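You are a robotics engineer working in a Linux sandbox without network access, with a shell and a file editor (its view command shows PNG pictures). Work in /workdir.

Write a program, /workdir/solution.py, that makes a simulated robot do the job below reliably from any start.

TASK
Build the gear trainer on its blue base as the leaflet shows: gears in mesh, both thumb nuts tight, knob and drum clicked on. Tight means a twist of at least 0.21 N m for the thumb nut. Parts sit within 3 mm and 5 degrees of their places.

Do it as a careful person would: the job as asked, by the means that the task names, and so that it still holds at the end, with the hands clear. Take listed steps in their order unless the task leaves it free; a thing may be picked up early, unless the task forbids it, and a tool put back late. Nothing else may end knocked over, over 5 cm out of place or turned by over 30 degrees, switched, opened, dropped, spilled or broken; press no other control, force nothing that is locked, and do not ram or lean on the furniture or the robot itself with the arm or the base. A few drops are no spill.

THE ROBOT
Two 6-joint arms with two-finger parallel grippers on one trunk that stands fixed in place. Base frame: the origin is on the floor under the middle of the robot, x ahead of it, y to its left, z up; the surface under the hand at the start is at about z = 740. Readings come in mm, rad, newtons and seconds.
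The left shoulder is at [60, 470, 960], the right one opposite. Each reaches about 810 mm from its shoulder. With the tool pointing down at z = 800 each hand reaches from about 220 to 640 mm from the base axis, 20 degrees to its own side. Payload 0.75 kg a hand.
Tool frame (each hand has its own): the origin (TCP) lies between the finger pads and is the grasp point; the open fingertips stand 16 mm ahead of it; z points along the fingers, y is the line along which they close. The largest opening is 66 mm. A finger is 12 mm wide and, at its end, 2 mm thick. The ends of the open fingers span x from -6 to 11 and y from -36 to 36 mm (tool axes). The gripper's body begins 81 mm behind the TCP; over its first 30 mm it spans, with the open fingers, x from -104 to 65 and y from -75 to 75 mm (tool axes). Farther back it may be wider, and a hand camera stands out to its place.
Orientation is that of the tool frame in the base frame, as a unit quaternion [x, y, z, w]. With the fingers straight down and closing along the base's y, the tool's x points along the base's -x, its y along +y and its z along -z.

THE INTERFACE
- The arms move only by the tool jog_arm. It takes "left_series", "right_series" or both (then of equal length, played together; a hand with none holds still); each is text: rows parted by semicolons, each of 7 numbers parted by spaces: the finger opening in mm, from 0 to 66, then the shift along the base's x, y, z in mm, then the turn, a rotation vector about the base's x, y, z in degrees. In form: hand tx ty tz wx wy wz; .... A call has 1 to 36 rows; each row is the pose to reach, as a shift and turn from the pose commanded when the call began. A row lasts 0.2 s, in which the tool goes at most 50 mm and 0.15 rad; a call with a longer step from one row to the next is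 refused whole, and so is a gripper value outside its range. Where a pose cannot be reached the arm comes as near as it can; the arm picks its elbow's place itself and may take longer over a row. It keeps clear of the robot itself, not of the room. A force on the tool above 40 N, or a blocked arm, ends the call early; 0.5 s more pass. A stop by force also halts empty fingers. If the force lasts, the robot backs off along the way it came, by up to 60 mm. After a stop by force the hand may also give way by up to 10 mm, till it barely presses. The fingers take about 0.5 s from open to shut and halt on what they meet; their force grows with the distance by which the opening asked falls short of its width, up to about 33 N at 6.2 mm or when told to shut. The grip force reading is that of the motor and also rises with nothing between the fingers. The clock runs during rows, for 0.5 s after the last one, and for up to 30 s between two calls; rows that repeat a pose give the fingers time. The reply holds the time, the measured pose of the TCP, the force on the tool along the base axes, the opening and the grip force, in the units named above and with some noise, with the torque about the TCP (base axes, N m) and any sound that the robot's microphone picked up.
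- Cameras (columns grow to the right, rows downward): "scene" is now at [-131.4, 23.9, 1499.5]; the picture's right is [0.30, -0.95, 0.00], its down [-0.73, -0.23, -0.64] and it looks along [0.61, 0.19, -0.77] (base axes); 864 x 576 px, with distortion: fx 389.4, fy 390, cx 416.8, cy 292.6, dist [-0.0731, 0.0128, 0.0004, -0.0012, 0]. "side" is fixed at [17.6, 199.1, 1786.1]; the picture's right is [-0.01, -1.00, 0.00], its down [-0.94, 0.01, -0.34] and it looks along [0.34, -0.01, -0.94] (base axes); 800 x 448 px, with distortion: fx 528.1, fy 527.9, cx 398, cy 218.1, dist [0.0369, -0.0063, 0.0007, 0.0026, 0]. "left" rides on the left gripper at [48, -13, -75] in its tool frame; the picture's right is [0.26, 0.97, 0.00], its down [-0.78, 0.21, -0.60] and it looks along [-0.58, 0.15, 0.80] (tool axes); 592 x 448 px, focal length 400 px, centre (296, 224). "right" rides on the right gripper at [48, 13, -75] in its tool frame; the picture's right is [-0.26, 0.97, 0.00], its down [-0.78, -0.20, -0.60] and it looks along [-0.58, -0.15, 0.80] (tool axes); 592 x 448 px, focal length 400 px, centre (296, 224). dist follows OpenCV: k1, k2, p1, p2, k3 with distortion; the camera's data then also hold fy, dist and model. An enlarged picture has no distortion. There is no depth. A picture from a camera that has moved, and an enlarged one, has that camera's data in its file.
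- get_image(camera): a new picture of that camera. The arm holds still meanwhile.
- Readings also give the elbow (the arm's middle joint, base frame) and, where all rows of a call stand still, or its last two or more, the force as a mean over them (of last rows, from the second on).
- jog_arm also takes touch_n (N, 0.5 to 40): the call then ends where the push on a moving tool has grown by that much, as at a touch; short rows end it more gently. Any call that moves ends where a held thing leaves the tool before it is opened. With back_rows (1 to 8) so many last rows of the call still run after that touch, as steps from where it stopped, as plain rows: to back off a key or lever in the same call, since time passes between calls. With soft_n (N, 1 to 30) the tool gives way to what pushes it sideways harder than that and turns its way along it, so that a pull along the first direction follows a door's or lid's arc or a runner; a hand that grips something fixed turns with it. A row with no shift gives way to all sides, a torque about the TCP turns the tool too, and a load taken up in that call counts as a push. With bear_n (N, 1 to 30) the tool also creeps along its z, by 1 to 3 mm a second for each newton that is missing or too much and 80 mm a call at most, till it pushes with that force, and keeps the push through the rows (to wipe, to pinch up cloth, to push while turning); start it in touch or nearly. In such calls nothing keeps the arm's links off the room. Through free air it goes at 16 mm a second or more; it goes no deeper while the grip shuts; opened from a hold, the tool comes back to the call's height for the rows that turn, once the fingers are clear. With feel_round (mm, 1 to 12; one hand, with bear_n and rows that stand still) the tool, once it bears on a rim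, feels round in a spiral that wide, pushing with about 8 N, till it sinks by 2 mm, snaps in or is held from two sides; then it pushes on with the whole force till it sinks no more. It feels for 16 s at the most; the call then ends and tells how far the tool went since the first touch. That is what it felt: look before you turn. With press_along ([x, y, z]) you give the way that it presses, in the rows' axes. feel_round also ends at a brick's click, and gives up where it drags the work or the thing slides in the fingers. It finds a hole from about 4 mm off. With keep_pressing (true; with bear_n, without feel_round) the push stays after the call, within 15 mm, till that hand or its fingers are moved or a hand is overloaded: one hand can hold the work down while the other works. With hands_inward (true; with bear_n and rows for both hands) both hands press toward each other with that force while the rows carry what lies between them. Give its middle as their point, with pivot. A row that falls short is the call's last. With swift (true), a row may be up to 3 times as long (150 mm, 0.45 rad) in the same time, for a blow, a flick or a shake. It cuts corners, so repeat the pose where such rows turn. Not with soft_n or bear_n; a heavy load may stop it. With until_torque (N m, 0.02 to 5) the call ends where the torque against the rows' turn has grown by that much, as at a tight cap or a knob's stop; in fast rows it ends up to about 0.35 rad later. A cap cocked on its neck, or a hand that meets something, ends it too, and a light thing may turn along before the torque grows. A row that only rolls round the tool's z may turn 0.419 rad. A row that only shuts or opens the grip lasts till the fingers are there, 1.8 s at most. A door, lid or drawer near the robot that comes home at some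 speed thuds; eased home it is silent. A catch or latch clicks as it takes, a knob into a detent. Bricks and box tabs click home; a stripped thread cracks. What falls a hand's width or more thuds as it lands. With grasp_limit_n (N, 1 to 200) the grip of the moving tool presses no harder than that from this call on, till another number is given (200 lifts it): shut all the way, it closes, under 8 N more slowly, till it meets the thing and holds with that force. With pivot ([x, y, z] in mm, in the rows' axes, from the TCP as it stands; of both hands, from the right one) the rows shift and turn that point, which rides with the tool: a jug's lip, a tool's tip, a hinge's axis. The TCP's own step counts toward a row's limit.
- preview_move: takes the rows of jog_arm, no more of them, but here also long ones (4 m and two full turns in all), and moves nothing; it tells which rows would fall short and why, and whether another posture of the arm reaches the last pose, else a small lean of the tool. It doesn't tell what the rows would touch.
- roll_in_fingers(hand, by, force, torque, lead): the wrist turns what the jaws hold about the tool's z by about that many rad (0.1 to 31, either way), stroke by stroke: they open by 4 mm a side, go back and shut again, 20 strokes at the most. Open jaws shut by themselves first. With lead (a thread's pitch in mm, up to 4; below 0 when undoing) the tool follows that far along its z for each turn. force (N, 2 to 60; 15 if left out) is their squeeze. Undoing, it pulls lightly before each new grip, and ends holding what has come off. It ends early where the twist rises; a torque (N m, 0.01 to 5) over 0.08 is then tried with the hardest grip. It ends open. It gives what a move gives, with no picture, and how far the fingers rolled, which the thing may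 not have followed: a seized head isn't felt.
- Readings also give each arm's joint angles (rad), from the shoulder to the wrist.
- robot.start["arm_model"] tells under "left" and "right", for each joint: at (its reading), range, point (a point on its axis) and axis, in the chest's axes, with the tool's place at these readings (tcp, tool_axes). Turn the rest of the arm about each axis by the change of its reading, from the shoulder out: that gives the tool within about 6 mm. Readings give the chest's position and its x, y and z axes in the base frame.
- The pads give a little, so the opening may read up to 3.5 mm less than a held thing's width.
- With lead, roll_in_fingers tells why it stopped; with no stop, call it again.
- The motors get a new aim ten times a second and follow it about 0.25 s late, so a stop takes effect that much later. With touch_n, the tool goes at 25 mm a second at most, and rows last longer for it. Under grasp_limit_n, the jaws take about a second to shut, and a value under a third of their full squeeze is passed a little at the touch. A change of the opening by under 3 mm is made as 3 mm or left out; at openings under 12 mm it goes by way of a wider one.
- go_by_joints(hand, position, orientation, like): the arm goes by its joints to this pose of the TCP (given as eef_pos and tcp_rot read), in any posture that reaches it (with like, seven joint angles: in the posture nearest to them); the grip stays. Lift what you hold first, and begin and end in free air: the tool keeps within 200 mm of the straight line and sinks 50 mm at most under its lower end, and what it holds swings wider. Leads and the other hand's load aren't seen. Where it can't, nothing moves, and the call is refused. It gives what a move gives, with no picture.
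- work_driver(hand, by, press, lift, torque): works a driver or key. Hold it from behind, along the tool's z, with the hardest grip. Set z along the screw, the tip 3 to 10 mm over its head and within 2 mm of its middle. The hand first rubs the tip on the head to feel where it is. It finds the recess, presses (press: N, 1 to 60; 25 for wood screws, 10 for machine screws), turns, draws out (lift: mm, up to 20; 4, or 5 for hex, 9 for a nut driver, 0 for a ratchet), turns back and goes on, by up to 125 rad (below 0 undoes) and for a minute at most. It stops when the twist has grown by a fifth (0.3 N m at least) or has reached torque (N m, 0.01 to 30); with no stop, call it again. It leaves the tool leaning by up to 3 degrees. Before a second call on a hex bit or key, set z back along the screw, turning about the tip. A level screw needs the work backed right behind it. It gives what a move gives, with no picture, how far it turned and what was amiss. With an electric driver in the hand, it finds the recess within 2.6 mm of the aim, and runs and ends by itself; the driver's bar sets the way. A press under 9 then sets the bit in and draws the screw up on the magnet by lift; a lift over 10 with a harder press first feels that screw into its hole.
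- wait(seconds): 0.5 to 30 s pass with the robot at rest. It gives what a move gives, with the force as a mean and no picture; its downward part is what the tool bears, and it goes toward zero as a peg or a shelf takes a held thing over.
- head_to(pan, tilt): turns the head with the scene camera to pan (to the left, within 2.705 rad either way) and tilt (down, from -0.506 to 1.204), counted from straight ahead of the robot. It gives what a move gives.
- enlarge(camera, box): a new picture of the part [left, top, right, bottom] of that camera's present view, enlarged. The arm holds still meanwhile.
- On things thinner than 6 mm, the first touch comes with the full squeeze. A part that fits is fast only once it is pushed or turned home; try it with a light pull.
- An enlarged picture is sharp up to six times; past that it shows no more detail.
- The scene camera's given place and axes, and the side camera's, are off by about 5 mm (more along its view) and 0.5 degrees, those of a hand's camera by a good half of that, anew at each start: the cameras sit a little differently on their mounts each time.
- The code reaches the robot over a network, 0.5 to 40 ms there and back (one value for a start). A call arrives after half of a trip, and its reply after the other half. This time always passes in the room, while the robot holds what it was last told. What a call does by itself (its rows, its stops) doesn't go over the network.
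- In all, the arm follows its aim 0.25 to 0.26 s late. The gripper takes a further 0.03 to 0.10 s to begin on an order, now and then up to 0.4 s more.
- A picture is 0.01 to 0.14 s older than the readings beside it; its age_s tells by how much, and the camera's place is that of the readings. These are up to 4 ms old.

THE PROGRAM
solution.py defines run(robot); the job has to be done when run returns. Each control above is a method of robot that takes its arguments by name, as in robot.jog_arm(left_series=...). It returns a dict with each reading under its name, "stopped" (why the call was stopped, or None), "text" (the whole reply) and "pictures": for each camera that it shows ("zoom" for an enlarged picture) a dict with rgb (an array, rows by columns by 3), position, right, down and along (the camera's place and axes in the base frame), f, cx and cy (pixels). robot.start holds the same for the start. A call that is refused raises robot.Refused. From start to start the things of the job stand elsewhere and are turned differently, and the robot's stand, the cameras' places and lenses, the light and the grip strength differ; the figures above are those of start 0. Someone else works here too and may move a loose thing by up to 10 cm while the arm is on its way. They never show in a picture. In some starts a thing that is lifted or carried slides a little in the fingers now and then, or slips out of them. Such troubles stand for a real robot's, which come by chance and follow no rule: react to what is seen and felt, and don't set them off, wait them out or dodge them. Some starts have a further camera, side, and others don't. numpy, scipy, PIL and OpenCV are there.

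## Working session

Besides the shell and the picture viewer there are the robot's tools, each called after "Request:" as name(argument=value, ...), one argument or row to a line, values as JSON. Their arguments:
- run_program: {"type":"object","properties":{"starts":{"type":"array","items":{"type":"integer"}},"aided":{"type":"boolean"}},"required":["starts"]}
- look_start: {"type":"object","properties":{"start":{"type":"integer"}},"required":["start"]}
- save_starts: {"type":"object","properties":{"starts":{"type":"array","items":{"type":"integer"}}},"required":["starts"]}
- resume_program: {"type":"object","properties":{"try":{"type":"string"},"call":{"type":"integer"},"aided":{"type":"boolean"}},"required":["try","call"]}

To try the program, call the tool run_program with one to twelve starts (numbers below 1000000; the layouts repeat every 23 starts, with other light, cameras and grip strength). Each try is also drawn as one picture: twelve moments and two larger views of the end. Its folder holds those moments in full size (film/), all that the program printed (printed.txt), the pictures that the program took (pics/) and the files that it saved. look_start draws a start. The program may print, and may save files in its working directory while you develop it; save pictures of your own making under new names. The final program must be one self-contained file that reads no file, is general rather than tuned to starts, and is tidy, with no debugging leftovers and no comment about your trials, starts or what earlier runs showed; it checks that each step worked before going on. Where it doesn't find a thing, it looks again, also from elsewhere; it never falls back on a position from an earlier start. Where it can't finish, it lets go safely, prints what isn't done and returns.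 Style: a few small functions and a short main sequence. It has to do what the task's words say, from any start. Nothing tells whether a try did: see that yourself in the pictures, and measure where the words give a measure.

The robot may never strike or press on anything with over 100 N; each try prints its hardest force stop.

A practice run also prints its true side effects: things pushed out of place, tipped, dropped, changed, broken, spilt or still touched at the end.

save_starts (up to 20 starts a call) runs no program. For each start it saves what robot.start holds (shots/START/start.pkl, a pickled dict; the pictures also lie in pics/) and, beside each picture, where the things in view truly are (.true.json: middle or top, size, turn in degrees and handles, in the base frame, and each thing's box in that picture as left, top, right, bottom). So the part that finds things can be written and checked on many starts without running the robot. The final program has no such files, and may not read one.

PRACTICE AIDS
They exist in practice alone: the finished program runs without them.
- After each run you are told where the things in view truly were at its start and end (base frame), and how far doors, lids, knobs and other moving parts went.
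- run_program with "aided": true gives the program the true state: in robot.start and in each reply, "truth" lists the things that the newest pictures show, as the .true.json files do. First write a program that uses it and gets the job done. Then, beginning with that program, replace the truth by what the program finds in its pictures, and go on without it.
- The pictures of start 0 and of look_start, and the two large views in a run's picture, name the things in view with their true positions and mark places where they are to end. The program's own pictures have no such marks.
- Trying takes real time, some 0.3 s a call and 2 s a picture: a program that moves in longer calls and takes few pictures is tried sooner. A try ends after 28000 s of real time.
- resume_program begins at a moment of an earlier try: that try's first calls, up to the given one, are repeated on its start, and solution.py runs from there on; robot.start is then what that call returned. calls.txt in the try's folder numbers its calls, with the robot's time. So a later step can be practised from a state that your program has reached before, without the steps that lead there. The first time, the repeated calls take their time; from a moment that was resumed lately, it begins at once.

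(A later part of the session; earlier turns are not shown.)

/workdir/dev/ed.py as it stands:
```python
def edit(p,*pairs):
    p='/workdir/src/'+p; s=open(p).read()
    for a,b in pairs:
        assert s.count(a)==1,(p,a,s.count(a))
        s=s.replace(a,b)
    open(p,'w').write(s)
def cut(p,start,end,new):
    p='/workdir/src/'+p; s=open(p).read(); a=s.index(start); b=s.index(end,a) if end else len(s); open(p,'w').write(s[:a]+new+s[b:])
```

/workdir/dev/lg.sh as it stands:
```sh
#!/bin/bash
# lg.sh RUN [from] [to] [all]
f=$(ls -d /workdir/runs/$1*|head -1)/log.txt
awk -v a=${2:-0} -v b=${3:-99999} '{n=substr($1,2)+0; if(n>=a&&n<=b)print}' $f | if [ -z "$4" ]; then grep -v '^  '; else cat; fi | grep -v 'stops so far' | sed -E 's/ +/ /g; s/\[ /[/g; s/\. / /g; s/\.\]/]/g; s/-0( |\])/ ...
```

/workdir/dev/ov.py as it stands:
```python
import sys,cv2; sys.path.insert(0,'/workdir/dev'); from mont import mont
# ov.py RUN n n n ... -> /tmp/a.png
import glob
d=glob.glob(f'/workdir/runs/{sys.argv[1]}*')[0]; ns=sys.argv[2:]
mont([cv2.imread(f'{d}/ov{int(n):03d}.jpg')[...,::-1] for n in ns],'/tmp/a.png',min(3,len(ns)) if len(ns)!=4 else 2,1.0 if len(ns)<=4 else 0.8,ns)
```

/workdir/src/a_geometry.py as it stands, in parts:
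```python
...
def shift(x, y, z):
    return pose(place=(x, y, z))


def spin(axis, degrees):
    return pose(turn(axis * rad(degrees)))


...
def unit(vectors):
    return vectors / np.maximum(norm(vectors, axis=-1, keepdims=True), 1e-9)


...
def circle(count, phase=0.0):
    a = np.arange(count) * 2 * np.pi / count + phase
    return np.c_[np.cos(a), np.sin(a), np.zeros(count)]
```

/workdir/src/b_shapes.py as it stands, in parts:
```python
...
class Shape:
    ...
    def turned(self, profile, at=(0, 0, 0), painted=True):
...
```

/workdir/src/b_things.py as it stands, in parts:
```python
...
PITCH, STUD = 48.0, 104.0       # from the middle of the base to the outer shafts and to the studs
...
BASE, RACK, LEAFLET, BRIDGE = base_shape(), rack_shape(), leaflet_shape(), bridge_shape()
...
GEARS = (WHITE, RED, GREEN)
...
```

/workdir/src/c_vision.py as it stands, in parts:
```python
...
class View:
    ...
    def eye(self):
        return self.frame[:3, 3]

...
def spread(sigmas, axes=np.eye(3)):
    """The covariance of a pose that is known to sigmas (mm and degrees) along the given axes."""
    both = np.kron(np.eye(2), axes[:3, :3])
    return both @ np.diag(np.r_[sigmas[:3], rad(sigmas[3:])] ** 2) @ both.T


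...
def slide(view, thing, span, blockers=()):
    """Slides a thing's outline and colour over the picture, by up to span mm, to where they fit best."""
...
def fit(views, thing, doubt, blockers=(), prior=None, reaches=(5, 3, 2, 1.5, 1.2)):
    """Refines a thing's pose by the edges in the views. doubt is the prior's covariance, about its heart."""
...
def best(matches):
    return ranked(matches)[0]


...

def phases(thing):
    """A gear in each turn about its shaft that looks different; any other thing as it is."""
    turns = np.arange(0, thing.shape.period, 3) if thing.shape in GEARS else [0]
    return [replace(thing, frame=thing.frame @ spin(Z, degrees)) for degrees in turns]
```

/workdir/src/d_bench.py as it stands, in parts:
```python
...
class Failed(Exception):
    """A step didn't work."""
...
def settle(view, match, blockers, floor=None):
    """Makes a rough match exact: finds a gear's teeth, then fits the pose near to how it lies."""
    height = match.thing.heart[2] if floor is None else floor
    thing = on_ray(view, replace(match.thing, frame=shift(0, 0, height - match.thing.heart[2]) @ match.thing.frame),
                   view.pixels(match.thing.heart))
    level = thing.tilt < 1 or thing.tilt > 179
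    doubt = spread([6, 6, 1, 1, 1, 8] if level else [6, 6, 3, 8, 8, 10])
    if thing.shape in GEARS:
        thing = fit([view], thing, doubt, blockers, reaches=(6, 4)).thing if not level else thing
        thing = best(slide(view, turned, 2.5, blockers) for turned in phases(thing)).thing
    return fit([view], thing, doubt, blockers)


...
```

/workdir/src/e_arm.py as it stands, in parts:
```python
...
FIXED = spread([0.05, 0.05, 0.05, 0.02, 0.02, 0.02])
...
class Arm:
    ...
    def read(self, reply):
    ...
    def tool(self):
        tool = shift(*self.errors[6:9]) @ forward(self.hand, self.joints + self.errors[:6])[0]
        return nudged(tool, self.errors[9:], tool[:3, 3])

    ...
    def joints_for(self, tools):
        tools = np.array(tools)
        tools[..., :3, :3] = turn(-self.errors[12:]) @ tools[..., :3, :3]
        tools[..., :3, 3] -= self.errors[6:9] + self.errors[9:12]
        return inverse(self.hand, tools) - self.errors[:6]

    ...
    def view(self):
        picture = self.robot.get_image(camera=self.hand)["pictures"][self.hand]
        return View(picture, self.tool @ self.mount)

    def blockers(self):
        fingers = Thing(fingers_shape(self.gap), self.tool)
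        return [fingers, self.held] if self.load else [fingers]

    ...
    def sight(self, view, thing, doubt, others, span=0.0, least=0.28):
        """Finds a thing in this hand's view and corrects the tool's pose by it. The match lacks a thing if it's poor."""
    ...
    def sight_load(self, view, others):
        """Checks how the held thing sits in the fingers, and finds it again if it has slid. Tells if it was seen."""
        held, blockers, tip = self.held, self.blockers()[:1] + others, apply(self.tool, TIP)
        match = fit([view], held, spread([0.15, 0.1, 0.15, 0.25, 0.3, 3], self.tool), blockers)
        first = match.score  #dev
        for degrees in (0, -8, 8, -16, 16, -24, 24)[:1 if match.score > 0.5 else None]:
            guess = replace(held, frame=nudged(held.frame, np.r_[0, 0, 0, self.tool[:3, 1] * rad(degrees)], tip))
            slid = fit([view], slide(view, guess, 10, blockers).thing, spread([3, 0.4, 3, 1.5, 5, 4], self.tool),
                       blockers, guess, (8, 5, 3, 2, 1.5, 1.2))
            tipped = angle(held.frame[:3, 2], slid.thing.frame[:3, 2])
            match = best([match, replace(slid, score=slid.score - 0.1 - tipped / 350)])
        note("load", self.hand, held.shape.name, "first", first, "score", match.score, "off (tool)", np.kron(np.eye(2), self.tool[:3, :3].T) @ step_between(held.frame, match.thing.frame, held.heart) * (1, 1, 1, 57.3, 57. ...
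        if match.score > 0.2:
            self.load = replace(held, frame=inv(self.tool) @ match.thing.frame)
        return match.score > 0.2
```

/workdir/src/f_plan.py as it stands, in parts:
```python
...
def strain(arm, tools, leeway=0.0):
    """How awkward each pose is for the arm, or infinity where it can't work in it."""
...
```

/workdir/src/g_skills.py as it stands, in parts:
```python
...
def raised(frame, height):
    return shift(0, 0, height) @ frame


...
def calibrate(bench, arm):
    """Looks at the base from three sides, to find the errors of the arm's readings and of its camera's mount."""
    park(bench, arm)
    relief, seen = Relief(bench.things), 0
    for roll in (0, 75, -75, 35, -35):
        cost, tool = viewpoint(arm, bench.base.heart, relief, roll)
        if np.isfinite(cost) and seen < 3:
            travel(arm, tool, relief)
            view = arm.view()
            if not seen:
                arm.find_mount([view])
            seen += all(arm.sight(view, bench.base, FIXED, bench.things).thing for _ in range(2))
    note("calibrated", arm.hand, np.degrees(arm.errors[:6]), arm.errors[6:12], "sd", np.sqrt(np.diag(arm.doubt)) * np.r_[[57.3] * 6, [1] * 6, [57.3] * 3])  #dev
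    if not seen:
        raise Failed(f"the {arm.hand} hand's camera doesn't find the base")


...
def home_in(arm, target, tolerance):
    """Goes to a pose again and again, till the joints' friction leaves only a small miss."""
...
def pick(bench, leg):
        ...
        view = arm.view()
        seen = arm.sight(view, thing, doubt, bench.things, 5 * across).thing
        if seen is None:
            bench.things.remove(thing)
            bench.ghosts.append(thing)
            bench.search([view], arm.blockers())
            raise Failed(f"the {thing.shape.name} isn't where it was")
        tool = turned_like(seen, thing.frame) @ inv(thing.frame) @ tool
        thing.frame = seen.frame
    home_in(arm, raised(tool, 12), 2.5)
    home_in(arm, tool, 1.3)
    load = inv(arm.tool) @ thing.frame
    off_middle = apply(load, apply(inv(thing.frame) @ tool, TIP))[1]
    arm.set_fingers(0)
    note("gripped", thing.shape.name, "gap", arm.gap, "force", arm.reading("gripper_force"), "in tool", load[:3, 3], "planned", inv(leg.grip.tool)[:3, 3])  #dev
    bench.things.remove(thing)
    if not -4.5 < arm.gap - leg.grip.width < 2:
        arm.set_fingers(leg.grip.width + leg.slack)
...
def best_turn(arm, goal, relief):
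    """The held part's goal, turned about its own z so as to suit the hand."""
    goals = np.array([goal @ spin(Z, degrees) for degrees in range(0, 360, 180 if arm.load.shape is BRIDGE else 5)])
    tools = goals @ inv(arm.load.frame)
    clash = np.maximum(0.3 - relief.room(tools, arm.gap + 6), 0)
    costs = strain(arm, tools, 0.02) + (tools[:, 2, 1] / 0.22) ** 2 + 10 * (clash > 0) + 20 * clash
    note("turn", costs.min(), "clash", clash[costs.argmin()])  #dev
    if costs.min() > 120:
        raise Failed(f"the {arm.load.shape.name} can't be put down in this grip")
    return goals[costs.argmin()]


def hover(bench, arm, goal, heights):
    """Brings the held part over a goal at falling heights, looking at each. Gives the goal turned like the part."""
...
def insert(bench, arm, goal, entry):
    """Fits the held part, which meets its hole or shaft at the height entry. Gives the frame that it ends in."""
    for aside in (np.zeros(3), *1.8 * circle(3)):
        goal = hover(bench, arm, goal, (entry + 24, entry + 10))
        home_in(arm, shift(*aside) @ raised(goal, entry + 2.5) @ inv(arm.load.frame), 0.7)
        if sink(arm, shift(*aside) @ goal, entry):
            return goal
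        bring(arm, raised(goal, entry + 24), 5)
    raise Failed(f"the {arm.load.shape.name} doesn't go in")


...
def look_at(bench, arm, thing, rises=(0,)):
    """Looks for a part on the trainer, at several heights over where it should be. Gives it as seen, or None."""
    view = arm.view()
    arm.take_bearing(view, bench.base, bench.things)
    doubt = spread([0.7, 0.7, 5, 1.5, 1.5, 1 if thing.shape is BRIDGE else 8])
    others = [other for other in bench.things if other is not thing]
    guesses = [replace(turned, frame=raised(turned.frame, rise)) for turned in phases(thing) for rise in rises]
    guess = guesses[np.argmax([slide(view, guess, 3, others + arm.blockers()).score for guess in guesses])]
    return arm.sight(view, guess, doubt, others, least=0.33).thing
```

```bash
cd /workdir && cat > /tmp/e2.py <<'EOF'
exec(open('/workdir/dev/ed.py').read())
cut('c_vision.py','def phases(thing):',None,'''def lookalikes(thing):
    """A thing, and the poses that are easily taken for its own: a gear a little turned, the bridge one hole on."""
    changes = [np.eye(4)]
    if thing.shape is BRIDGE:
        changes += [shift(0, y, 0) for y in (-PITCH, PITCH)]
    elif thing.shape in GEARS:
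        changes += [spin(Z, degrees) for degrees in range(3, thing.shape.period, 3)]
    return [replace(thing, frame=thing.frame @ change) for change in changes]


def likeliest(view, guesses, span, blockers, favour=1.0):
    """The guess that can be slid to the best fit. The first one's score is multiplied by favour."""
    scores = np.array([slide(view, guess, span, blockers).score for guess in guesses])
    scores[0] *= favour
    return guesses[scores.argmax()]


''')
edit('d_bench.py',
("""    if thing.shape in GEARS:
        thing = fit([view], thing, doubt, blockers, reaches=(6, 4)).thing if not level else thing
        thing = best(slide(view, turned, 2.5, blockers) for turned in phases(thing)).thing
    return fit([view], thing, doubt, blockers)
""","""    if thing.shape in GEARS:
        thing = fit([view], thing, doubt, blockers, reaches=(6, 4)).thing if not level else thing
        return fit([view], best(slide(view, turned, 2.5, blockers) for turned in lookalikes(thing)).thing, doubt, blockers)
    return best(fit([view], guess, doubt, blockers) for guess in lookalikes(thing))
"""))
edit('g_skills.py',
("""seen += all(arm.sight(view, bench.base, FIXED, bench.things).thing for _ in range(2))""","""seen += all(arm.sight(view, bench.base, FIXED, bench.things, least=0.5).thing for _ in range(2))"""),
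("""        view = arm.view()
        seen = arm.sight(view, thing, doubt, bench.things, 5 * across).thing
""","""        view, others = arm.view(), [other for other in bench.things if other is not thing]
        guess = likeliest(view, lookalikes(thing), 3 * across, others + arm.blockers(), 1.1)
        seen = arm.sight(view, guess, doubt, others, 5 * across).thing
"""),
("""        thing.frame = seen.frame
    home_in(arm, raised(tool, 12), 2.5)""","""        moved, thing.frame = norm(seen.heart - thing.heart), seen.frame
        if moved > 15:
            raise Failed(f"the {thing.shape.name} has moved")
    home_in(arm, raised(tool, 12), 2.5)"""),
("""    guesses = [replace(turned, frame=raised(turned.frame, rise)) for turned in phases(thing) for rise in rises]
    guess = guesses[np.argmax([slide(view, guess, 3, others + arm.blockers()).score for guess in guesses])]
    return arm.sight(view, guess, doubt, others, least=0.33).thing
""","""    guesses = [replace(guess, frame=raised(guess.frame, rise)) for guess in lookalikes(thing) for rise in rises]
    guess = likeliest(view, guesses, 3, others + arm.blockers(), 1.1)
    return arm.sight(view, guess, doubt, others, least=0.45 if thing.shape is BRIDGE else 0.33).thing
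"""),
("""    costs = strain(arm, tools, 0.02) + (tools[:, 2, 1] / 0.22) ** 2 + 10 * (clash > 0) + 20 * clash
""","""    costs = strain(arm, tools, 0.02) + (tools[:, 2, 1] / 0.22) ** 2 + 10 * (clash > 0) + 20 * clash
    costs += 0.12 * norm(arm.joints_for(tools) - arm.joints, axis=1) ** 2
"""),
("""    for aside in (np.zeros(3), *1.8 * circle(3)):
        goal = hover(bench, arm, goal, (entry + 24, entry + 10))
""","""    for swung, across in ((0, 0), (2.5, 0), (-2.5, 0), (0, 2), (0, -2)):
        goal = hover(bench, arm, goal, (entry + 24, entry + 10))
        aside = swung * unit(np.cross(arm.tool[:3, 1], Z)) + across * unit(arm.tool[:3, 1] * (1, 1, 0))
"""))
edit('e_arm.py',
("""        first = match.score  #dev
""","""        first = match.score  #dev
        if match.score < 0.5 and held.shape in GEARS:
            held = likeliest(view, lookalikes(held), 3, blockers, 1.1)
            match = best([match, fit([view], held, snug, blockers)])
"""),
("""        match = fit([view], held, spread([0.15, 0.1, 0.15, 0.25, 0.3, 3], self.tool), blockers)
""","""        snug = spread([0.15, 0.1, 0.15, 0.25, 0.3, 3], self.tool)
        match = fit([view], held, snug, blockers)
"""))
EOF
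python /tmp/e2.py && python dev/build.py && grep -n "phases" src/*.py dev/*.py; python dev/replay.py 023_start27 023_start11 021 2>&1 | tail -30
```

```text
1792 lines
023_start27 16s found 16 missing [] offset [-6.1  8.3  0.4] min score 0.47
023_start11 8s found 16 missing [] offset [-17.8   9.4   0.3] min score 0.44
     bush [369. 196. 749.] [-5.8 -0.4  0.2] 0 0 0.78
     bush [292. 213. 749.] [-5.7 -2.1  0.2] 0 0 0.72
     white gear [631. 141. 773.] [-4.4  3.8  0.3] 37 36 0.44
021_start1 5s found 16 missing [] offset [-7.4 -1.9  0.1] min score 0.55
021_start10 10s found 16 missing [] offset [ 5.  -1.8  0.2] min score 0.64
021_start3 6s found 16 missing [] offset [3.7 3.3 0.4] min score 0.63
021_start6 6s found 16 missing [] offset [5.8 8.  0.4] min score 0.66
021_start8 8s found 16 missing [] offset [12.8 -0.4  0.4] min score 0.51
021_start9 7s found 16 missing [] offset [-6.8  5.8  0.2] min score 0.65
```

Request:
run_program(
  starts=[11,27,23,26,28,29,31,32,33,34],
)

```text
start 11: the program ran to its end; ended at 1426 s after 670 calls; force stops 0; side effects: none; picture: runs/024_start11/film.png
truly, at the start (base frame, mm): brass bush middle [315.0, 206.0, 748.0], turned 91.0 degrees; brass bush middle [593.0, -39.0, 748.0], turned 75.0 degrees; brass bush middle [318.0, 87.0, 748.0], turned -141.0 degrees; brass bush middle [358.0, -122.0, 748.0], turned -71.0 degrees; brass bush middle [393.0, 187.0, 748.0], turned -63.0 degrees; brass bush middle [409.0, -70.0, 748.0], turned 163.0 degrees; red gear shaft middle [314.0, -244.0, 782.0], turned -116.0 degrees; white gear shaft middle [653.0, 128.0, 772.0], turned -48.0 degrees; green gear shaft middle [449.0, 117.0, 782.0], turned 9.0 degrees; bearing bridge middle [550.0, -451.0,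 745.0], turned 91.0 degrees; spacer pillar middle [394.0, -194.0, 762.0], turned -136.0 degrees; spacer pillar middle [372.0, -251.0, 762.0], turned 25.0 degrees; thumb nut middle [623.0, -377.0, 747.0], turned 90.0 degrees; thumb nut middle [608.0, -266.0, 747.0], turned 135.0 degrees; hand knob middle [393.0, -446.0, 748.0], turned 174.0 degrees; output drum middle [646.0, -203.0, 748.0], turned 115.0 degrees
truly, at the end (base frame, mm): brass bush middle [497.0, -142.0, 811.0], turned 128.0 degrees; brass bush middle [497.0, -190.0, 811.0], turned 94.0 degrees; brass bush middle [497.0, -238.0, 757.0], turned 162.0 degrees; brass bush middle [497.0, -190.0, 757.0], turned -94.0 degrees; brass bush middle [497.0, -238.0, 811.0], turned 165.0 degrees; brass bush middle [497.0, -142.0, 757.0], turned 160.0 degrees; red gear shaft middle [497.0, -142.0, 792.0], turned -107.0 degrees; white gear shaft middle [497.0, -190.0, 786.0], turned 27.0 degrees; green gear shaft middle [497.0, -238.0, 792.0], turned 57.0 degrees; bearing bridge middle [497.0, -190.0, 806.0], turned 90.0 degrees; spacer pillar middle [497.0, -86.0, 780.0], turned -150.0 degrees; spacer pillar middle [497.0, -294.0, 780.0], turned 11.0 degrees; thumb nut middle [497.0, -86.0, 818.0], turned 127.0 degrees; thumb nut middle [497.0, -294.0, 818.0], turned 130.0 degrees; hand knob middle [497.0, -142.0, 831.0], turned 155.0 degrees; output drum middle [497.0, -238.0, 831.0], turned 115.0 degrees
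Trying again: the bush slipped out of the fingers

start 27: the program ran to its end; ended at 1440 s after 696 calls; force stops 10, the hardest at 40 N; side effects: none; picture: runs/024_start27/film.png
truly, at the start (base frame, mm): brass bush middle [357.0, -13.0, 748.0], turned -100.0 degrees; brass bush middle [376.0, 121.0, 748.0], turned 128.0 degrees; brass bush middle [535.0, -51.0, 748.0], turned -79.0 degrees; brass bush middle [261.0, 256.0, 748.0], turned -17.0 degrees; brass bush middle [528.0, -187.0, 748.0], turned -116.0 degrees; brass bush middle [352.0, -98.0, 748.0], turned 131.0 degrees; red gear shaft middle [536.0, 4.0, 756.0], turned -37.0 degrees; white gear shaft middle [616.0, 176.0, 772.0], turned -143.0 degrees; green gear shaft middle [446.0, 234.0, 770.0], turned -146.0 degrees; bearing bridge middle [253.0, -9.0, 745.0], turned 77.0 degrees; spacer pillar middle [363.0, -168.0, 762.0], turned -8.0 degrees; spacer pillar middle [541.0, -533.0, 762.0], turned 147.0 degrees; thumb nut middle [368.0, -347.0, 747.0], turned 55.0 degrees; thumb nut middle [359.0, -287.0, 747.0], turned -55.0 degrees; hand knob middle [595.0, -278.0, 748.0], turned 81.0 degrees; output drum middle [599.0, -194.0, 748.0], turned 115.0 degrees
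truly, at the end (base frame, mm): brass bush middle [447.0, -92.0, 757.0], turned -107.0 degrees; brass bush middle [447.0, -92.0, 811.0], turned 54.0 degrees; brass bush middle [447.0, -140.0, 811.0], turned -93.0 degrees; brass bush middle [448.0, -188.0, 811.0], turned -64.0 degrees; brass bush middle [447.0, -188.0, 757.0], turned -132.0 degrees; brass bush middle [447.0, -140.0, 757.0], turned 116.0 degrees; red gear shaft middle [447.0, -92.0, 792.0], turned 121.0 degrees; white gear shaft middle [447.0, -140.0, 786.0], turned 179.0 degrees; green gear shaft middle [448.0, -188.0, 792.0], turned -16.0 degrees; bearing bridge middle [447.0, -140.0, 806.0], turned 90.0 degrees; spacer pillar middle [447.0, -244.0, 780.0], turned -22.0 degrees; spacer pillar middle [447.0, -36.0, 780.0], turned -153.0 degrees; thumb nut middle [447.0, -244.0, 818.0], turned 69.0 degrees; thumb nut middle [447.0, -36.0, 818.0], turned -103.0 degrees; hand knob middle [447.0, -92.0, 831.0], turned 106.0 degrees; output drum middle [448.0, -188.0, 831.0], turned 125.0 degrees
Trying again: the bush isn't where it was
Trying again: the left hand can't get to its place
Trying again: the left arm was stopped on its way: stopped in row 9 (left hand): the force on the tool passed its limit at 40 N (the readings are from after the stop); the commanded pose is now the measured one
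Trying again: the left arm was stopped on its way: stopped in row 9 (left hand): the force on the tool passed its limit at 40 N (the readings are from after the stop); the commanded pose is now the measured one

start 23: the program ran to its end; ended at 1317 s after 602 calls; force stops 0; side effects: none; picture: runs/024_start23/film.png
truly, at the start (base frame, mm): brass bush middle [346.0, 116.0, 748.0], turned -64.0 degrees; brass bush middle [357.0, 585.0, 748.0], turned 105.0 degrees; brass bush middle [257.0, 364.0, 748.0], turned -83.0 degrees; brass bush middle [583.0, 382.0, 748.0], turned 131.0 degrees; brass bush middle [362.0, 168.0, 748.0], turned 103.0 degrees; brass bush middle [714.0, 482.0, 748.0], turned -30.0 degrees; red gear shaft middle [290.0, 456.0, 782.0], turned -151.0 degrees; white gear shaft middle [336.0, 300.0, 776.0], turned 109.0 degrees; green gear shaft middle [473.0, 373.0, 782.0], turned -105.0 degrees; bearing bridge middle [579.0, 159.0, 745.0], turned -98.0 degrees; spacer pillar middle [484.0, -102.0, 762.0], turned -17.0 degrees; spacer pillar middle [424.0, -59.0, 762.0], turned 155.0 degrees; thumb nut middle [285.0, -9.0, 747.0], turned -87.0 degrees; thumb nut middle [575.0, -24.0, 747.0], turned -147.0 degrees; hand knob middle [300.0, -184.0, 748.0], turned 111.0 degrees; output drum middle [431.0, -128.0, 748.0], turned 168.0 degrees
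truly, at the end (base frame, mm): brass bush middle [447.0, 208.0, 757.0], turned -46.0 degrees; brass bush middle [447.0, 160.0, 811.0], turned 45.0 degrees; brass bush middle [447.0, 208.0, 811.0], turned -94.0 degrees; brass bush middle [447.0, 112.0, 757.0], turned 105.0 degrees; brass bush middle [447.0, 160.0, 757.0], turned 106.0 degrees; brass bush middle [447.0, 111.0, 811.0], turned -76.0 degrees; red gear shaft middle [447.0, 208.0, 792.0], turned -166.0 degrees; white gear shaft middle [447.0, 160.0, 786.0], turned 102.0 degrees; green gear shaft middle [447.0, 111.0, 792.0], turned -151.0 degrees; bearing bridge middle [447.0, 160.0, 806.0], turned -90.0 degrees; spacer pillar middle [447.0, 56.0, 780.0], turned -27.0 degrees; spacer pillar middle [447.0, 264.0, 780.0], turned 105.0 degrees; thumb nut middle [447.0, 264.0, 818.0], turned -45.0 degrees; thumb nut middle [447.0, 56.0, 818.0], turned -133.0 degrees; hand knob middle [447.0, 208.0, 831.0], turned 42.0 degrees; output drum middle [447.0, 111.0, 831.0], turned -93.0 degrees
Trying again: the bush isn't where it was

start 26: the program ran to its end; ended at 1347 s after 629 calls; force stops 0; side effects: none; picture: runs/024_start26/film.png
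truly, at the start (base frame, mm): brass bush middle [271.0, 302.0, 748.0], turned -65.0 degrees; brass bush middle [305.0, 433.0, 748.0], turned -118.0 degrees; brass bush middle [231.0, 50.0, 748.0], turned -100.0 degrees; brass bush middle [617.0, 256.0, 748.0], turned 46.0 degrees; brass bush middle [295.0, 360.0, 748.0], turned -35.0 degrees; brass bush middle [556.0, 186.0, 748.0], turned -20.0 degrees; red gear shaft middle [384.0, 244.0, 782.0], turned 178.0 degrees; white gear shaft middle [576.0, 112.0, 776.0], turned 106.0 degrees; green gear shaft middle [483.0, 442.0, 782.0], turned -164.0 degrees; bearing bridge middle [580.0, -72.0, 745.0], turned -87.0 degrees; spacer pillar middle [505.0, -327.0, 762.0], turned -176.0 degrees; spacer pillar middle [546.0, -223.0, 762.0], turned -84.0 degrees; thumb nut middle [336.0, -142.0, 747.0], turned 73.0 degrees; thumb nut middle [284.0, 147.0, 747.0], turned -143.0 degrees; hand knob middle [349.0, -266.0, 748.0], turned 22.0 degrees; output drum middle [462.0, -203.0, 748.0], turned -76.0 degrees
truly, at the end (base frame, mm): brass bush middle [447.0, 108.0, 757.0], turned -73.0 degrees; brass bush middle [447.0, 12.0, 811.0], turned -79.0 degrees; brass bush middle [447.0, 59.0, 811.0], turned -13.0 degrees; brass bush middle [447.0, 12.0, 757.0], turned 18.0 degrees; brass bush middle [447.0, 108.0, 811.0], turned -56.0 degrees; brass bush middle [447.0, 60.0, 757.0], turned -40.0 degrees; red gear shaft middle [447.0, 108.0, 792.0], turned 171.0 degrees; white gear shaft middle [447.0, 60.0, 786.0], turned 95.0 degrees; green gear shaft middle [447.0, 12.0, 792.0], turned 159.0 degrees; bearing bridge middle [447.0, 60.0, 806.0], turned -90.0 degrees; spacer pillar middle [447.0, 164.0, 780.0], turned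 -100.0 degrees; spacer pillar middle [447.0, -44.0, 780.0], turned -64.0 degrees; thumb nut middle [447.0, -44.0, 818.0], turned 82.0 degrees; thumb nut middle [447.0, 164.0, 818.0], turned -120.0 degrees; hand knob middle [447.0, 108.0, 831.0], turned -123.0 degrees; output drum middle [447.0, 12.0, 831.0], turned -34.0 degrees

start 28: the program ran to its end; ended at 137 s after 64 calls; force stops 0; side effects: gt bush is still touched; picture: runs/024_start28/film.png
truly, at the start (base frame, mm): brass bush middle [384.0, 199.0, 748.0], turned -17.0 degrees; brass bush middle [604.0, 167.0, 748.0], turned 60.0 degrees; brass bush middle [440.0, 222.0, 748.0], turned -38.0 degrees; brass bush middle [314.0, 235.0, 748.0], turned -53.0 degrees; brass bush middle [650.0, 405.0, 748.0], turned 109.0 degrees; brass bush middle [337.0, -157.0, 748.0], turned 12.0 degrees; red gear shaft middle [557.0, 101.0, 782.0], turned -49.0 degrees; white gear shaft middle [434.0, 32.0, 776.0], turned 65.0 degrees; green gear shaft middle [494.0, 393.0, 782.0], turned -42.0 degrees; bearing bridge middle [352.0, 11.0, 745.0], turned -89.0 degrees; spacer pillar middle [407.0, -244.0, 762.0], turned 37.0 degrees; spacer pillar middle [438.0, -355.0, 762.0], turned -64.0 degrees; thumb nut middle [416.0, -111.0, 747.0], turned 94.0 degrees; thumb nut middle [486.0, -252.0, 747.0], turned 98.0 degrees; hand knob middle [592.0, -276.0, 748.0], turned 157.0 degrees; output drum middle [640.0, -148.0, 748.0], turned -25.0 degrees
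truly, at the end (base frame, mm): brass bush middle [384.0, 199.0, 748.0], turned -17.0 degrees; brass bush middle [604.0, 167.0, 748.0], turned 60.0 degrees; brass bush middle [440.0, 222.0, 748.0], turned -38.0 degrees; brass bush middle [314.0, 235.0, 748.0], turned -53.0 degrees; brass bush middle [316.0, 521.0, 981.0], turned 112.0 degrees; brass bush middle [337.0, -157.0, 748.0], turned 12.0 degrees; red gear shaft middle [557.0, 101.0, 782.0], turned -49.0 degrees; white gear shaft middle [434.0, 32.0, 776.0], turned 65.0 degrees; green gear shaft middle [494.0, 393.0, 782.0], turned -42.0 degrees; bearing bridge middle [352.0, 11.0, 745.0], turned -89.0 degrees; spacer pillar middle [407.0, -244.0, 762.0], turned 37.0 degrees; spacer pillar middle [438.0, -355.0, 762.0], turned -64.0 degrees; thumb nut middle [416.0, -111.0, 747.0], turned 94.0 degrees; thumb nut middle [486.0, -252.0, 747.0], turned 98.0 degrees; hand knob middle [592.0, -276.0, 748.0], turned 157.0 degrees; output drum middle [640.0, -148.0, 748.0], turned -25.0 degrees
Trying again: the bush isn't to be seen in the fingers
Trying again: the bush isn't to be seen in the fingers
Trying again: the bush isn't to be seen in the fingers
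Trying again: the bush isn't to be seen in the fingers
Trying again: the bush isn't to be seen in the fingers
Trying again: the bush isn't to be seen in the fingers
Trying again: the bush isn't to be seen in the fingers
Not finished, as the bush isn't to be seen in the fingers. Still to do: bush, bush, bush, white gear, red gear, green gear, pillar, pillar, bridge, bush, bush, bush, thumb nut, thumb nut, knob, drum

start 29: the program ran to its end; ended at 230 s after 115 calls; force stops 0; side effects: none; picture: runs/024_start29/film.png
truly, at the start (base frame, mm): brass bush middle [368.0, 270.0, 748.0], turned -99.0 degrees; brass bush middle [271.0, 107.0, 748.0], turned 130.0 degrees; brass bush middle [563.0, 445.0, 748.0], turned -49.0 degrees; brass bush middle [506.0, 229.0, 748.0], turned -101.0 degrees; brass bush middle [249.0, 242.0, 748.0], turned -180.0 degrees; brass bush middle [261.0, -31.0, 748.0], turned 152.0 degrees; red gear shaft middle [374.0, 392.0, 782.0], turned -86.0 degrees; white gear shaft middle [574.0, 103.0, 776.0], turned 43.0 degrees; green gear shaft middle [586.0, 198.0, 782.0], turned -93.0 degrees; bearing bridge middle [341.0, -74.0, 745.0], turned 80.0 degrees; spacer pillar middle [356.0, -249.0, 762.0], turned -76.0 degrees; spacer pillar middle [447.0, -214.0, 762.0], turned -96.0 degrees; thumb nut middle [555.0, -142.0, 747.0], turned -5.0 degrees; thumb nut middle [607.0, -212.0, 747.0], turned 3.0 degrees; hand knob middle [503.0, -222.0, 748.0], turned 38.0 degrees; output drum middle [480.0, -150.0, 748.0], turned -180.0 degrees
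truly, at the end (base frame, mm): brass bush middle [368.0, 270.0, 748.0], turned -99.0 degrees; brass bush middle [447.0, 60.0, 757.0], turned 146.0 degrees; brass bush middle [447.0, 108.0, 757.0], turned -89.0 degrees; brass bush middle [506.0, 229.0, 748.0], turned -101.0 degrees; brass bush middle [249.0, 242.0, 748.0], turned -180.0 degrees; brass bush middle [447.0, 12.0, 757.0], turned 172.0 degrees; red gear shaft middle [374.0, 392.0, 782.0], turned -86.0 degrees; white gear shaft middle [559.0, 42.0, 763.0], turned -46.0 degrees; green gear shaft middle [586.0, 198.0, 782.0], turned -93.0 degrees; bearing bridge middle [341.0, -74.0, 745.0], turned 80.0 degrees; spacer pillar middle [356.0, -249.0, 762.0], turned -76.0 degrees; spacer pillar middle [447.0, -214.0, 762.0], turned -96.0 degrees; thumb nut middle [555.0, -142.0, 747.0], turned -5.0 degrees; thumb nut middle [607.0, -212.0, 747.0], turned 3.0 degrees; hand knob middle [503.0, -222.0, 748.0], turned 38.0 degrees; output drum middle [480.0, -150.0, 748.0], turned -180.0 degrees
Trying again: the white gear isn't where it was
Trying again: no hand can bring the white gear to its place
Trying again: no hand can bring the white gear to its place
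Trying again: no hand can bring the white gear to its place
Trying again: no hand can bring the white gear to its place
Trying again: no hand can bring the white gear to its place
Trying again: no hand can bring the white gear to its place
Not finished, as no hand can bring the white gear to its place. Still to do: white gear, red gear, green gear, pillar, pillar, bridge, bush, bush, bush, thumb nut, thumb nut, knob, drum

start 31: the program ran to its end; ended at 1425 s after 685 calls; force stops 0; side effects: none; picture: runs/024_start31/film.png
truly, at the start (base frame, mm): brass bush middle [310.0, 212.0, 748.0], turned -145.0 degrees; brass bush middle [322.0, 283.0, 748.0], turned -82.0 degrees; brass bush middle [240.0, 419.0, 748.0], turned 124.0 degrees; brass bush middle [250.0, 59.0, 748.0], turned -71.0 degrees; brass bush middle [609.0, 163.0, 748.0], turned 112.0 degrees; brass bush middle [357.0, 419.0, 748.0], turned -88.0 degrees; red gear shaft middle [524.0, 220.0, 782.0], turned 131.0 degrees; white gear shaft middle [605.0, 343.0, 772.0], turned -109.0 degrees; green gear shaft middle [434.0, 244.0, 770.0], turned -13.0 degrees; bearing bridge middle [345.0, 33.0, 745.0], turned -94.0 degrees; spacer pillar middle [349.0, -266.0, 762.0], turned 118.0 degrees; spacer pillar middle [414.0, -158.0, 762.0], turned 9.0 degrees; thumb nut middle [545.0, 57.0, 747.0], turned -57.0 degrees; thumb nut middle [619.0, -35.0, 747.0], turned -118.0 degrees; hand knob middle [639.0, -167.0, 748.0], turned -84.0 degrees; output drum middle [657.0, -235.0, 748.0], turned 116.0 degrees
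truly, at the end (base frame, mm): brass bush middle [447.0, 108.0, 757.0], turned -139.0 degrees; brass bush middle [447.0, 12.0, 757.0], turned -38.0 degrees; brass bush middle [447.0, 108.0, 811.0], turned 18.0 degrees; brass bush middle [447.0, 60.0, 757.0], turned -46.0 degrees; brass bush middle [447.0, 12.0, 811.0], turned 92.0 degrees; brass bush middle [447.0, 60.0, 811.0], turned 138.0 degrees; red gear shaft middle [447.0, 108.0, 792.0], turned 115.0 degrees; white gear shaft middle [447.0, 60.0, 786.0], turned -88.0 degrees; green gear shaft middle [447.0, 11.0, 792.0], turned 0.0 degrees; bearing bridge middle [447.0, 59.0, 806.0], turned -90.0 degrees; spacer pillar middle [447.0, -45.0, 780.0], turned 84.0 degrees; spacer pillar middle [447.0, 163.0, 780.0], turned 78.0 degrees; thumb nut middle [447.0, 164.0, 818.0], turned -38.0 degrees; thumb nut middle [447.0, -44.0, 818.0], turned -45.0 degrees; hand knob middle [447.0, 108.0, 831.0], turned -38.0 degrees; output drum middle [447.0, 11.0, 831.0], turned 147.0 degrees
Trying again: the fingers missed the bush

start 32: the program ran to its end; ended at 1515 s after 721 calls; force stops 1, the hardest at 44 N; side effects: none; picture: runs/024_start32/film.png
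truly, at the start (base frame, mm): brass bush middle [299.0, 110.0, 748.0], turned 35.0 degrees; brass bush middle [389.0, 255.0, 748.0], turned -137.0 degrees; brass bush middle [369.0, -177.0, 748.0], turned -56.0 degrees; brass bush middle [357.0, 315.0, 748.0], turned 32.0 degrees; brass bush middle [654.0, 144.0, 748.0], turned 179.0 degrees; brass bush middle [274.0, 215.0, 748.0], turned -159.0 degrees; red gear shaft middle [492.0, 222.0, 765.0], turned 140.0 degrees; white gear shaft middle [547.0, 388.0, 776.0], turned 154.0 degrees; green gear shaft middle [349.0, 396.0, 782.0], turned 108.0 degrees; bearing bridge middle [374.0, 34.0, 745.0], turned 80.0 degrees; spacer pillar middle [301.0, -165.0, 762.0], turned 101.0 degrees; spacer pillar middle [628.0, -17.0, 762.0], turned 77.0 degrees; thumb nut middle [582.0, -305.0, 747.0], turned -91.0 degrees; thumb nut middle [488.0, -331.0, 747.0], turned -68.0 degrees; hand knob middle [565.0, -191.0, 748.0], turned 118.0 degrees; output drum middle [326.0, -267.0, 748.0], turned 53.0 degrees
truly, at the end (base frame, mm): brass bush middle [497.0, 58.0, 757.0], turned 119.0 degrees; brass bush middle [497.0, 10.0, 757.0], turned 72.0 degrees; brass bush middle [497.0, -38.0, 757.0], turned -136.0 degrees; brass bush middle [497.0, 10.0, 811.0], turned -134.0 degrees; brass bush middle [497.0, -38.0, 811.0], turned 149.0 degrees; brass bush middle [497.0, 58.0, 811.0], turned -101.0 degrees; red gear shaft middle [497.0, 58.0, 792.0], turned -27.0 degrees; white gear shaft middle [497.0, 10.0, 786.0], turned 106.0 degrees; green gear shaft middle [497.0, -38.0, 792.0], turned -82.0 degrees; bearing bridge middle [497.0, 10.0, 806.0], turned 90.0 degrees; spacer pillar middle [497.0, 114.0, 780.0], turned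 82.0 degrees; spacer pillar middle [497.0, -94.0, 780.0], turned 132.0 degrees; thumb nut middle [497.0, -94.0, 818.0], turned -63.0 degrees; thumb nut middle [497.0, 114.0, 818.0], turned -136.0 degrees; hand knob middle [497.0, 58.0, 831.0], turned 93.0 degrees; output drum middle [497.0, -38.0, 831.0], turned 150.0 degrees
Trying again: the drum isn't fast

start 33: the program ran to its end; ended at 1059 s after 518 calls; force stops 0; side effects: none; picture: runs/024_start33/film.png
truly, at the start (base frame, mm): brass bush middle [437.0, 158.0, 748.0], turned 7.0 degrees; brass bush middle [352.0, -82.0, 748.0], turned 127.0 degrees; brass bush middle [236.0, 168.0, 748.0], turned 123.0 degrees; brass bush middle [290.0, 57.0, 748.0], turned -154.0 degrees; brass bush middle [588.0, -256.0, 748.0], turned 93.0 degrees; brass bush middle [343.0, 4.0, 748.0], turned 136.0 degrees; red gear shaft middle [561.0, -88.0, 782.0], turned 111.0 degrees; white gear shaft middle [654.0, 44.0, 776.0], turned 99.0 degrees; green gear shaft middle [384.0, -5.0, 770.0], turned -23.0 degrees; bearing bridge middle [306.0, -267.0, 745.0], turned -58.0 degrees; spacer pillar middle [470.0, -476.0, 762.0], turned 135.0 degrees; spacer pillar middle [428.0, -440.0, 762.0], turned -87.0 degrees; thumb nut middle [563.0, -365.0, 747.0], turned -168.0 degrees; thumb nut middle [282.0, -618.0, 747.0], turned 52.0 degrees; hand knob middle [405.0, -590.0, 748.0], turned 61.0 degrees; output drum middle [313.0, -437.0, 748.0], turned 119.0 degrees
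truly, at the end (base frame, mm): brass bush middle [447.0, -192.0, 811.0], turned -50.0 degrees; brass bush middle [447.0, -240.0, 757.0], turned 108.0 degrees; brass bush middle [447.0, -240.0, 811.0], turned 163.0 degrees; brass bush middle [447.0, -288.0, 757.0], turned 160.0 degrees; brass bush middle [447.0, -192.0, 757.0], turned 109.0 degrees; brass bush middle [447.0, -288.0, 811.0], turned -35.0 degrees; red gear shaft middle [447.0, -192.0, 792.0], turned 128.0 degrees; white gear shaft middle [447.0, -240.0, 786.0], turned -24.0 degrees; green gear shaft middle [447.0, -288.0, 792.0], turned -39.0 degrees; bearing bridge middle [447.0, -241.0, 806.0], turned -90.0 degrees; spacer pillar middle [447.0, -136.0, 780.0], turned -180.0 degrees; spacer pillar middle [447.0, -344.0, 780.0], turned -72.0 degrees; thumb nut middle [447.0, -136.0, 818.0], turned -131.0 degrees; thumb nut middle [262.0, -648.0, 747.0], turned -125.0 degrees; hand knob middle [405.0, -590.0, 748.0], turned 61.0 degrees; output drum middle [313.0, -437.0, 748.0], turned 119.0 degrees
Trying again: the bush slipped out of the fingers
Trying again: the thumb nut slipped out of the fingers
Trying again: no hand can bring the thumb nut to its place
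Trying again: no hand can bring the thumb nut to its place
Trying again: no hand can bring the thumb nut to its place
Trying again: no hand can bring the thumb nut to its place
Trying again: no hand can bring the thumb nut to its place
Trying again: no hand can bring the thumb nut to its place
Not finished, as no hand can bring the thumb nut to its place. Still to do: thumb nut, knob, drum

start 34: the program ran to its end; ended at 1406 s after 644 calls; force stops 0; side effects: none; picture: runs/024_start34/film.png
truly, at the start (base frame, mm): brass bush middle [315.0, 206.0, 748.0], turned 91.0 degrees; brass bush middle [593.0, -39.0, 748.0], turned 75.0 degrees; brass bush middle [318.0, 87.0, 748.0], turned -141.0 degrees; brass bush middle [358.0, -122.0, 748.0], turned -71.0 degrees; brass bush middle [393.0, 187.0, 748.0], turned -63.0 degrees; brass bush middle [409.0, -70.0, 748.0], turned 163.0 degrees; red gear shaft middle [314.0, -244.0, 782.0], turned -116.0 degrees; white gear shaft middle [653.0, 128.0, 772.0], turned -48.0 degrees; green gear shaft middle [449.0, 117.0, 782.0], turned 9.0 degrees; bearing bridge middle [550.0, -451.0, 745.0], turned 91.0 degrees; spacer pillar middle [394.0, -194.0, 762.0], turned -136.0 degrees; spacer pillar middle [372.0, -251.0, 762.0], turned 25.0 degrees; thumb nut middle [623.0, -377.0, 747.0], turned 90.0 degrees; thumb nut middle [608.0, -266.0, 747.0], turned 135.0 degrees; hand knob middle [393.0, -446.0, 748.0], turned 174.0 degrees; output drum middle [646.0, -203.0, 748.0], turned 115.0 degrees
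truly, at the end (base frame, mm): brass bush middle [498.0, -142.0, 811.0], turned 127.0 degrees; brass bush middle [497.0, -190.0, 811.0], turned 94.0 degrees; brass bush middle [497.0, -238.0, 757.0], turned 155.0 degrees; brass bush middle [497.0, -190.0, 757.0], turned -90.0 degrees; brass bush middle [497.0, -238.0, 811.0], turned -119.0 degrees; brass bush middle [497.0, -142.0, 757.0], turned 157.0 degrees; red gear shaft middle [497.0, -142.0, 792.0], turned -107.0 degrees; white gear shaft middle [497.0, -190.0, 786.0], turned 28.0 degrees; green gear shaft middle [497.0, -238.0, 792.0], turned 55.0 degrees; bearing bridge middle [497.0, -190.0, 806.0], turned 90.0 degrees; spacer pillar middle [497.0, -86.0, 780.0], turned -167.0 degrees; spacer pillar middle [497.0, -294.0, 780.0], turned 7.0 degrees; thumb nut middle [497.0, -86.0, 818.0], turned 123.0 degrees; thumb nut middle [497.0, -294.0, 818.0], turned 132.0 degrees; hand knob middle [497.0, -142.0, 831.0], turned 154.0 degrees; output drum middle [497.0, -238.0, 831.0], turned 135.0 degrees
Trying again: the bush isn't where it was
```

```bash
cd /workdir && bash dev/lg.sh 024_start28 0 50 | cut -c1-170 | head -34
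```

```text
c15 t22 mount left 0.59 [-3.1 -3.7 -0.8]
c15 t22 sight left base span 82.57 rough 0.34 score 0.69 off [20.6 -7.2 -3.6 -2.7 0.4 -0.2] [ov001 n15]
c15 t22 sight left base span 1.30 rough 0.44 score 0.73 off [0.2 0.1 0.2 0 -0.1 0 ] [ov002 n15]
c17 t29 sight left base span 4.16 rough 0.54 score 0.71 off [-1.4 3.1 0.1 0.2 0 0.2] [ov003 n17]
c17 t29 sight left base span 1.46 rough 0.56 score 0.73 off [0 0.1 -0.1 0 -0.1 0 ] [ov004 n17]
c20 t38 sight left base span 3.47 rough 0.25 score 0.54 off [-2.2 -1.1 0.9 -0.2 0.3 -0.2] [ov005 n20]
c20 t38 sight left base span 1.99 rough 0.25 score 0.55 off [0 -0.3 0.1 0 0 0 ] [ov006 n20]
c20 t38 calibrated left [-0.2 0.3 -1.2 -2.1 2.6 0.2] [-24.8 -9.9 1.9 0.9 0.4 -0.4] sd [0.4 0.6 0.6 0.2 0.6 0.4 3.1 3.1 4.6 0.4 0.5 0.4 0.1 0.1 0.1]
c25 t54 mount right 0.86 [3.9 -1.6 1.9]
c25 t54 sight right base span 82.98 rough 0.48 score 0.71 off [16.5 3.4 -1.7 0.2 0.9 0.9] [ov007 n25]
c25 t54 sight right base span 1.15 rough 0.65 score 0.77 off [0 0 0 0 0 0] [ov008 n25]
c28 t62 sight right base span 4.29 rough 0.63 score 0.79 off [0.4 0.3 0.3 0 0 -0.2] [ov009 n28]
c28 t62 sight right base span 1.46 rough 0.65 score 0.80 off [0 0 0 0 0 0] [ov010 n28]
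c31 t71 sight right base span 3.44 rough 0.57 score 0.80 off [0 0.6 -0.1 0.1 0 0.1] [ov011 n31]
c31 t71 sight right base span 1.26 rough 0.58 score 0.79 off [0 0 0 0 0 0] [ov012 n31]
c31 t71 calibrated right [0.4 -0.3 0.2 -1.1 -0.4 1.4] [-20.1 -3.1 -0.9 0 -0.2 0.1] sd [0.5 0.6 0.6 0.2 0.7 0.5 3.6 3.4 5.3 0.4 0.4 0.4 0.1 0.1 0.1]
c31 t71 CHECKPOINT 0 cpu 11.96
c31 t71 LEG bush 0 [630.8 401 750.9] tilt 0.14 left 1.93 last lean -15.13 slack 18
c36 t88 sight left bush span 20 rough 0.64 score 0.68 off [-2.7 6.5 -0.1 0.1 0 -0.1] [ov013 n36]
c38 t91 sight left bush span 7.74 rough 0.70 score 0.69 off [0.1 0.3 -0.2 0 0 0 ] [ov014 n38]
c42 t96 gripped bush gap 24.40 force 32.80 in tool [8.7 0.7 27.4] planned [8.3 0 26.9]
c42 t96 turn 1.16 clash 0.00
c45 t104 sight left base span 3.51 rough 0.49 score 0.73 off [1.7 -0.9 0.8 0 0 0 ] [ov015 n45]
c45 t104 load left bush first 0.15 score 0.15 off (tool) [0 0 0 0 0 0] [ov016 n45]
c45 t104 TROUBLE the bush isn't to be seen in the fingers
c45 t104 CHECKPOINT 0 cpu 16.04
c45 t104 turn 0.31 clash 0.00
c47 t109 sight left base span 3.78 rough 0.62 score 0.56 off [0.8 0.6 -0.4 0 0 0 ] [ov017 n47]
c47 t109 load left bush first 0.13 score 0.13 off (tool) [0 0 0 0 0 0] [ov018 n47]
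c47 t109 TROUBLE the bush isn't to be seen in the fingers
c47 t109 CHECKPOINT 0 cpu 16.57
c47 t109 turn 0.24 clash 0.00
c49 t112 sight left base span 2.81 rough 0.62 score 0.50 off [0.1 0.1 -0.1 0 0 0 ] [ov019 n49]
c49 t112 sight left base span 32.88 rough 0.60 score 0.64 off [-0.3 0.3 -0.4 0 -0.1 -0.2] [ov020 n49]
```

```bash
cd /workdir && bash dev/lg.sh 024_start29 100 130 | cut -c1-170 | head -14; echo; bash dev/lg.sh 024_start33 480 530 | cut -c1-170 | head -24
```

```text
c100 t187 sight left base span 2.07 rough 0.51 score 0.65 off [0 0 -0.1 0 0 0 ] [ov035 n100]
c100 t187 sight left bush span 12.79 rough 0.66 score 0.82 off [0 -0.1 0.7 0.1 0 0 ] [ov036 n100]
c100 t187 DONE bush 0.06 0.72 0.08
c100 t187 CHECKPOINT 3 cpu 25.63
c100 t187 LEG white gear 0 [582.3 111.3 769.6] tilt 0.26 left 1.40 last lean -14.84 slack 18
c102 t194 sight left white gear span 20 rough 0.14 score 0.61 off [-0.5 0.1 0 0 0 -0.1] [ov037 n102]
c104 t197 sight left white gear span 5 rough 0.01 score 0.02 off [-0.2 0.2 0 0 0 -2.2] [ov038 n104]
c104 t197 TROUBLE the white gear isn't where it was
c104 t197 CHECKPOINT 3 cpu 28.77
c106 t201 sight left base span 2.65 rough 0.63 score 0.88 off [0 0 -0.1 0 0 0 ] [ov039 n106]
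c106 t201 sight left white gear span 12.77 rough 0.03 score 0.06 off [0 0 0.8 0.1 0 5.3] [ov040 n106]
c114 t210 LEG white gear 0 [563.2 45.3 771.1] tilt 122.04 left inf last lean 57.96 slack 18
c114 t210 TROUBLE no hand can bring the white gear to its place
c114 t210 CHECKPOINT 3 cpu 35.92

c481 t988 stroke 0 to -71.30 height 1.08 felt -0.13 T [37 -36 1] gap 26.70 free True
c482 t990 TEXT stopped in row 4 (right hand): the torque grew by the amount asked
c482 t990 stroke 0 to -67.27 height 0.79 felt -0.03 T [29 -32 -5] gap 26.70 free False
c483 t991 twist -66.63 T [-37 33 5] gap 26.70
c484 t992 twist -65.22 T [27 -20 6] gap 26.70
c485 t993 twist -64.00 T [-31 35 5] gap 26.70
c486 t994 twist -62.68 T [29 -16 3] gap 26.70
c487 t995 twist -61.28 T [14 -3 7] gap 26.70
c488 t996 twist -60.01 T [-33 39 2] gap 26.70
c489 t1001 stroke 0 to 22.04 height 0.77 felt -0.41 T [-35 26 3] gap 26.70 free True
c490 t1006 stroke 0 to 104.21 height 0.49 felt -0.93 T [7 -23 9] gap 26.60 free True
c491 t1010 stroke 0 to 154.03 height 0.20 felt -1.01 T [-5 36 19] gap 26.20 free True
c492 t1012 twist 154.95 T [-15 11 30] gap 26.20
c493 t1013 twist 156.11 T [-18 14 36] gap 26.20
c494 t1014 twist 157.46 T [-8 -2 36] gap 26.20
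c495 t1015 twist 158.74 T [-19 19 41] gap 26.20
c498 t1018 sight right base span 2.59 rough 0.30 score 0.72 off [0.3 -0.2 -0.2 0 0 0 ] [ov155 n498]
c498 t1018 sight right thumb nut span 12.79 rough 0.48 score 0.57 off [0 0.4 -1.5 -0.2 0.1 0 ] [ov156 n498]
c498 t1018 FAST True [0 0 0 0 0 0 41] counted 0.03 seen [0 0.4 1.5]
c498 t1018 CHECKPOINT 13 cpu 94.96
c498 t1018 LEG thumb nut -104.00 [289.2 -614.9 746.6] tilt 0.07 right 0.21 last lean 9.98 slack 18
c501 t1028 sight right thumb nut span 20 rough 0.76 score 0.74 off [1.5 -0.9 0 0 0 0 ] [ov157 n501]
c503 t1031 sight right thumb nut span 5 rough 0.44 score 0.56 off [0.2 -0.5 0 0 0 0 ] [ov158 n503]
c507 t1036 gripped thumb nut gap 26.70 force 33.00 in tool [0.9 0.4 20.8] planned [1.2 0 20.8]
```

```bash
cd /workdir && python dev/ov.py 024_start28 1 14 16 18; bash dev/lg.sh 024_start33 507 530 | cut -c1-170 | head -12
```

```text
c507 t1036 gripped thumb nut gap 26.70 force 33.00 in tool [0.9 0.4 20.8] planned [1.2 0 20.8]
c507 t1036 turn 0.27 clash 0.00
c508 t1038 TEXT stopped in row 6 (right hand): the held thing left the tool
c508 t1038 TROUBLE the thumb nut slipped out of the fingers
c508 t1038 CHECKPOINT 13 cpu 96.06
c510 t1043 sight right base span 2.93 rough 0.48 score 0.77 off [0.4 -0.2 0.1 0 -0.1 0 ] [ov159 n510]
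c510 t1043 sight right thumb nut span 12.80 rough 0.28 score 0.07 off [0 0 -0.5 0 0 0 ] [ov160 n510]
c517 t1048 LEG thumb nut -104.00 [268.5 -645.3 747.4] tilt 179.96 left inf last lean -0.04 slack 18
c517 t1048 TROUBLE no hand can bring the thumb nut to its place
c517 t1048 CHECKPOINT 13 cpu 100.89
c517 t1048 LEG thumb nut -104.00 [268.5 -645.3 747.4] tilt 179.96 left inf last lean -0.04 slack 18
c517 t1048 TROUBLE no hand can bring the thumb nut to its place
```

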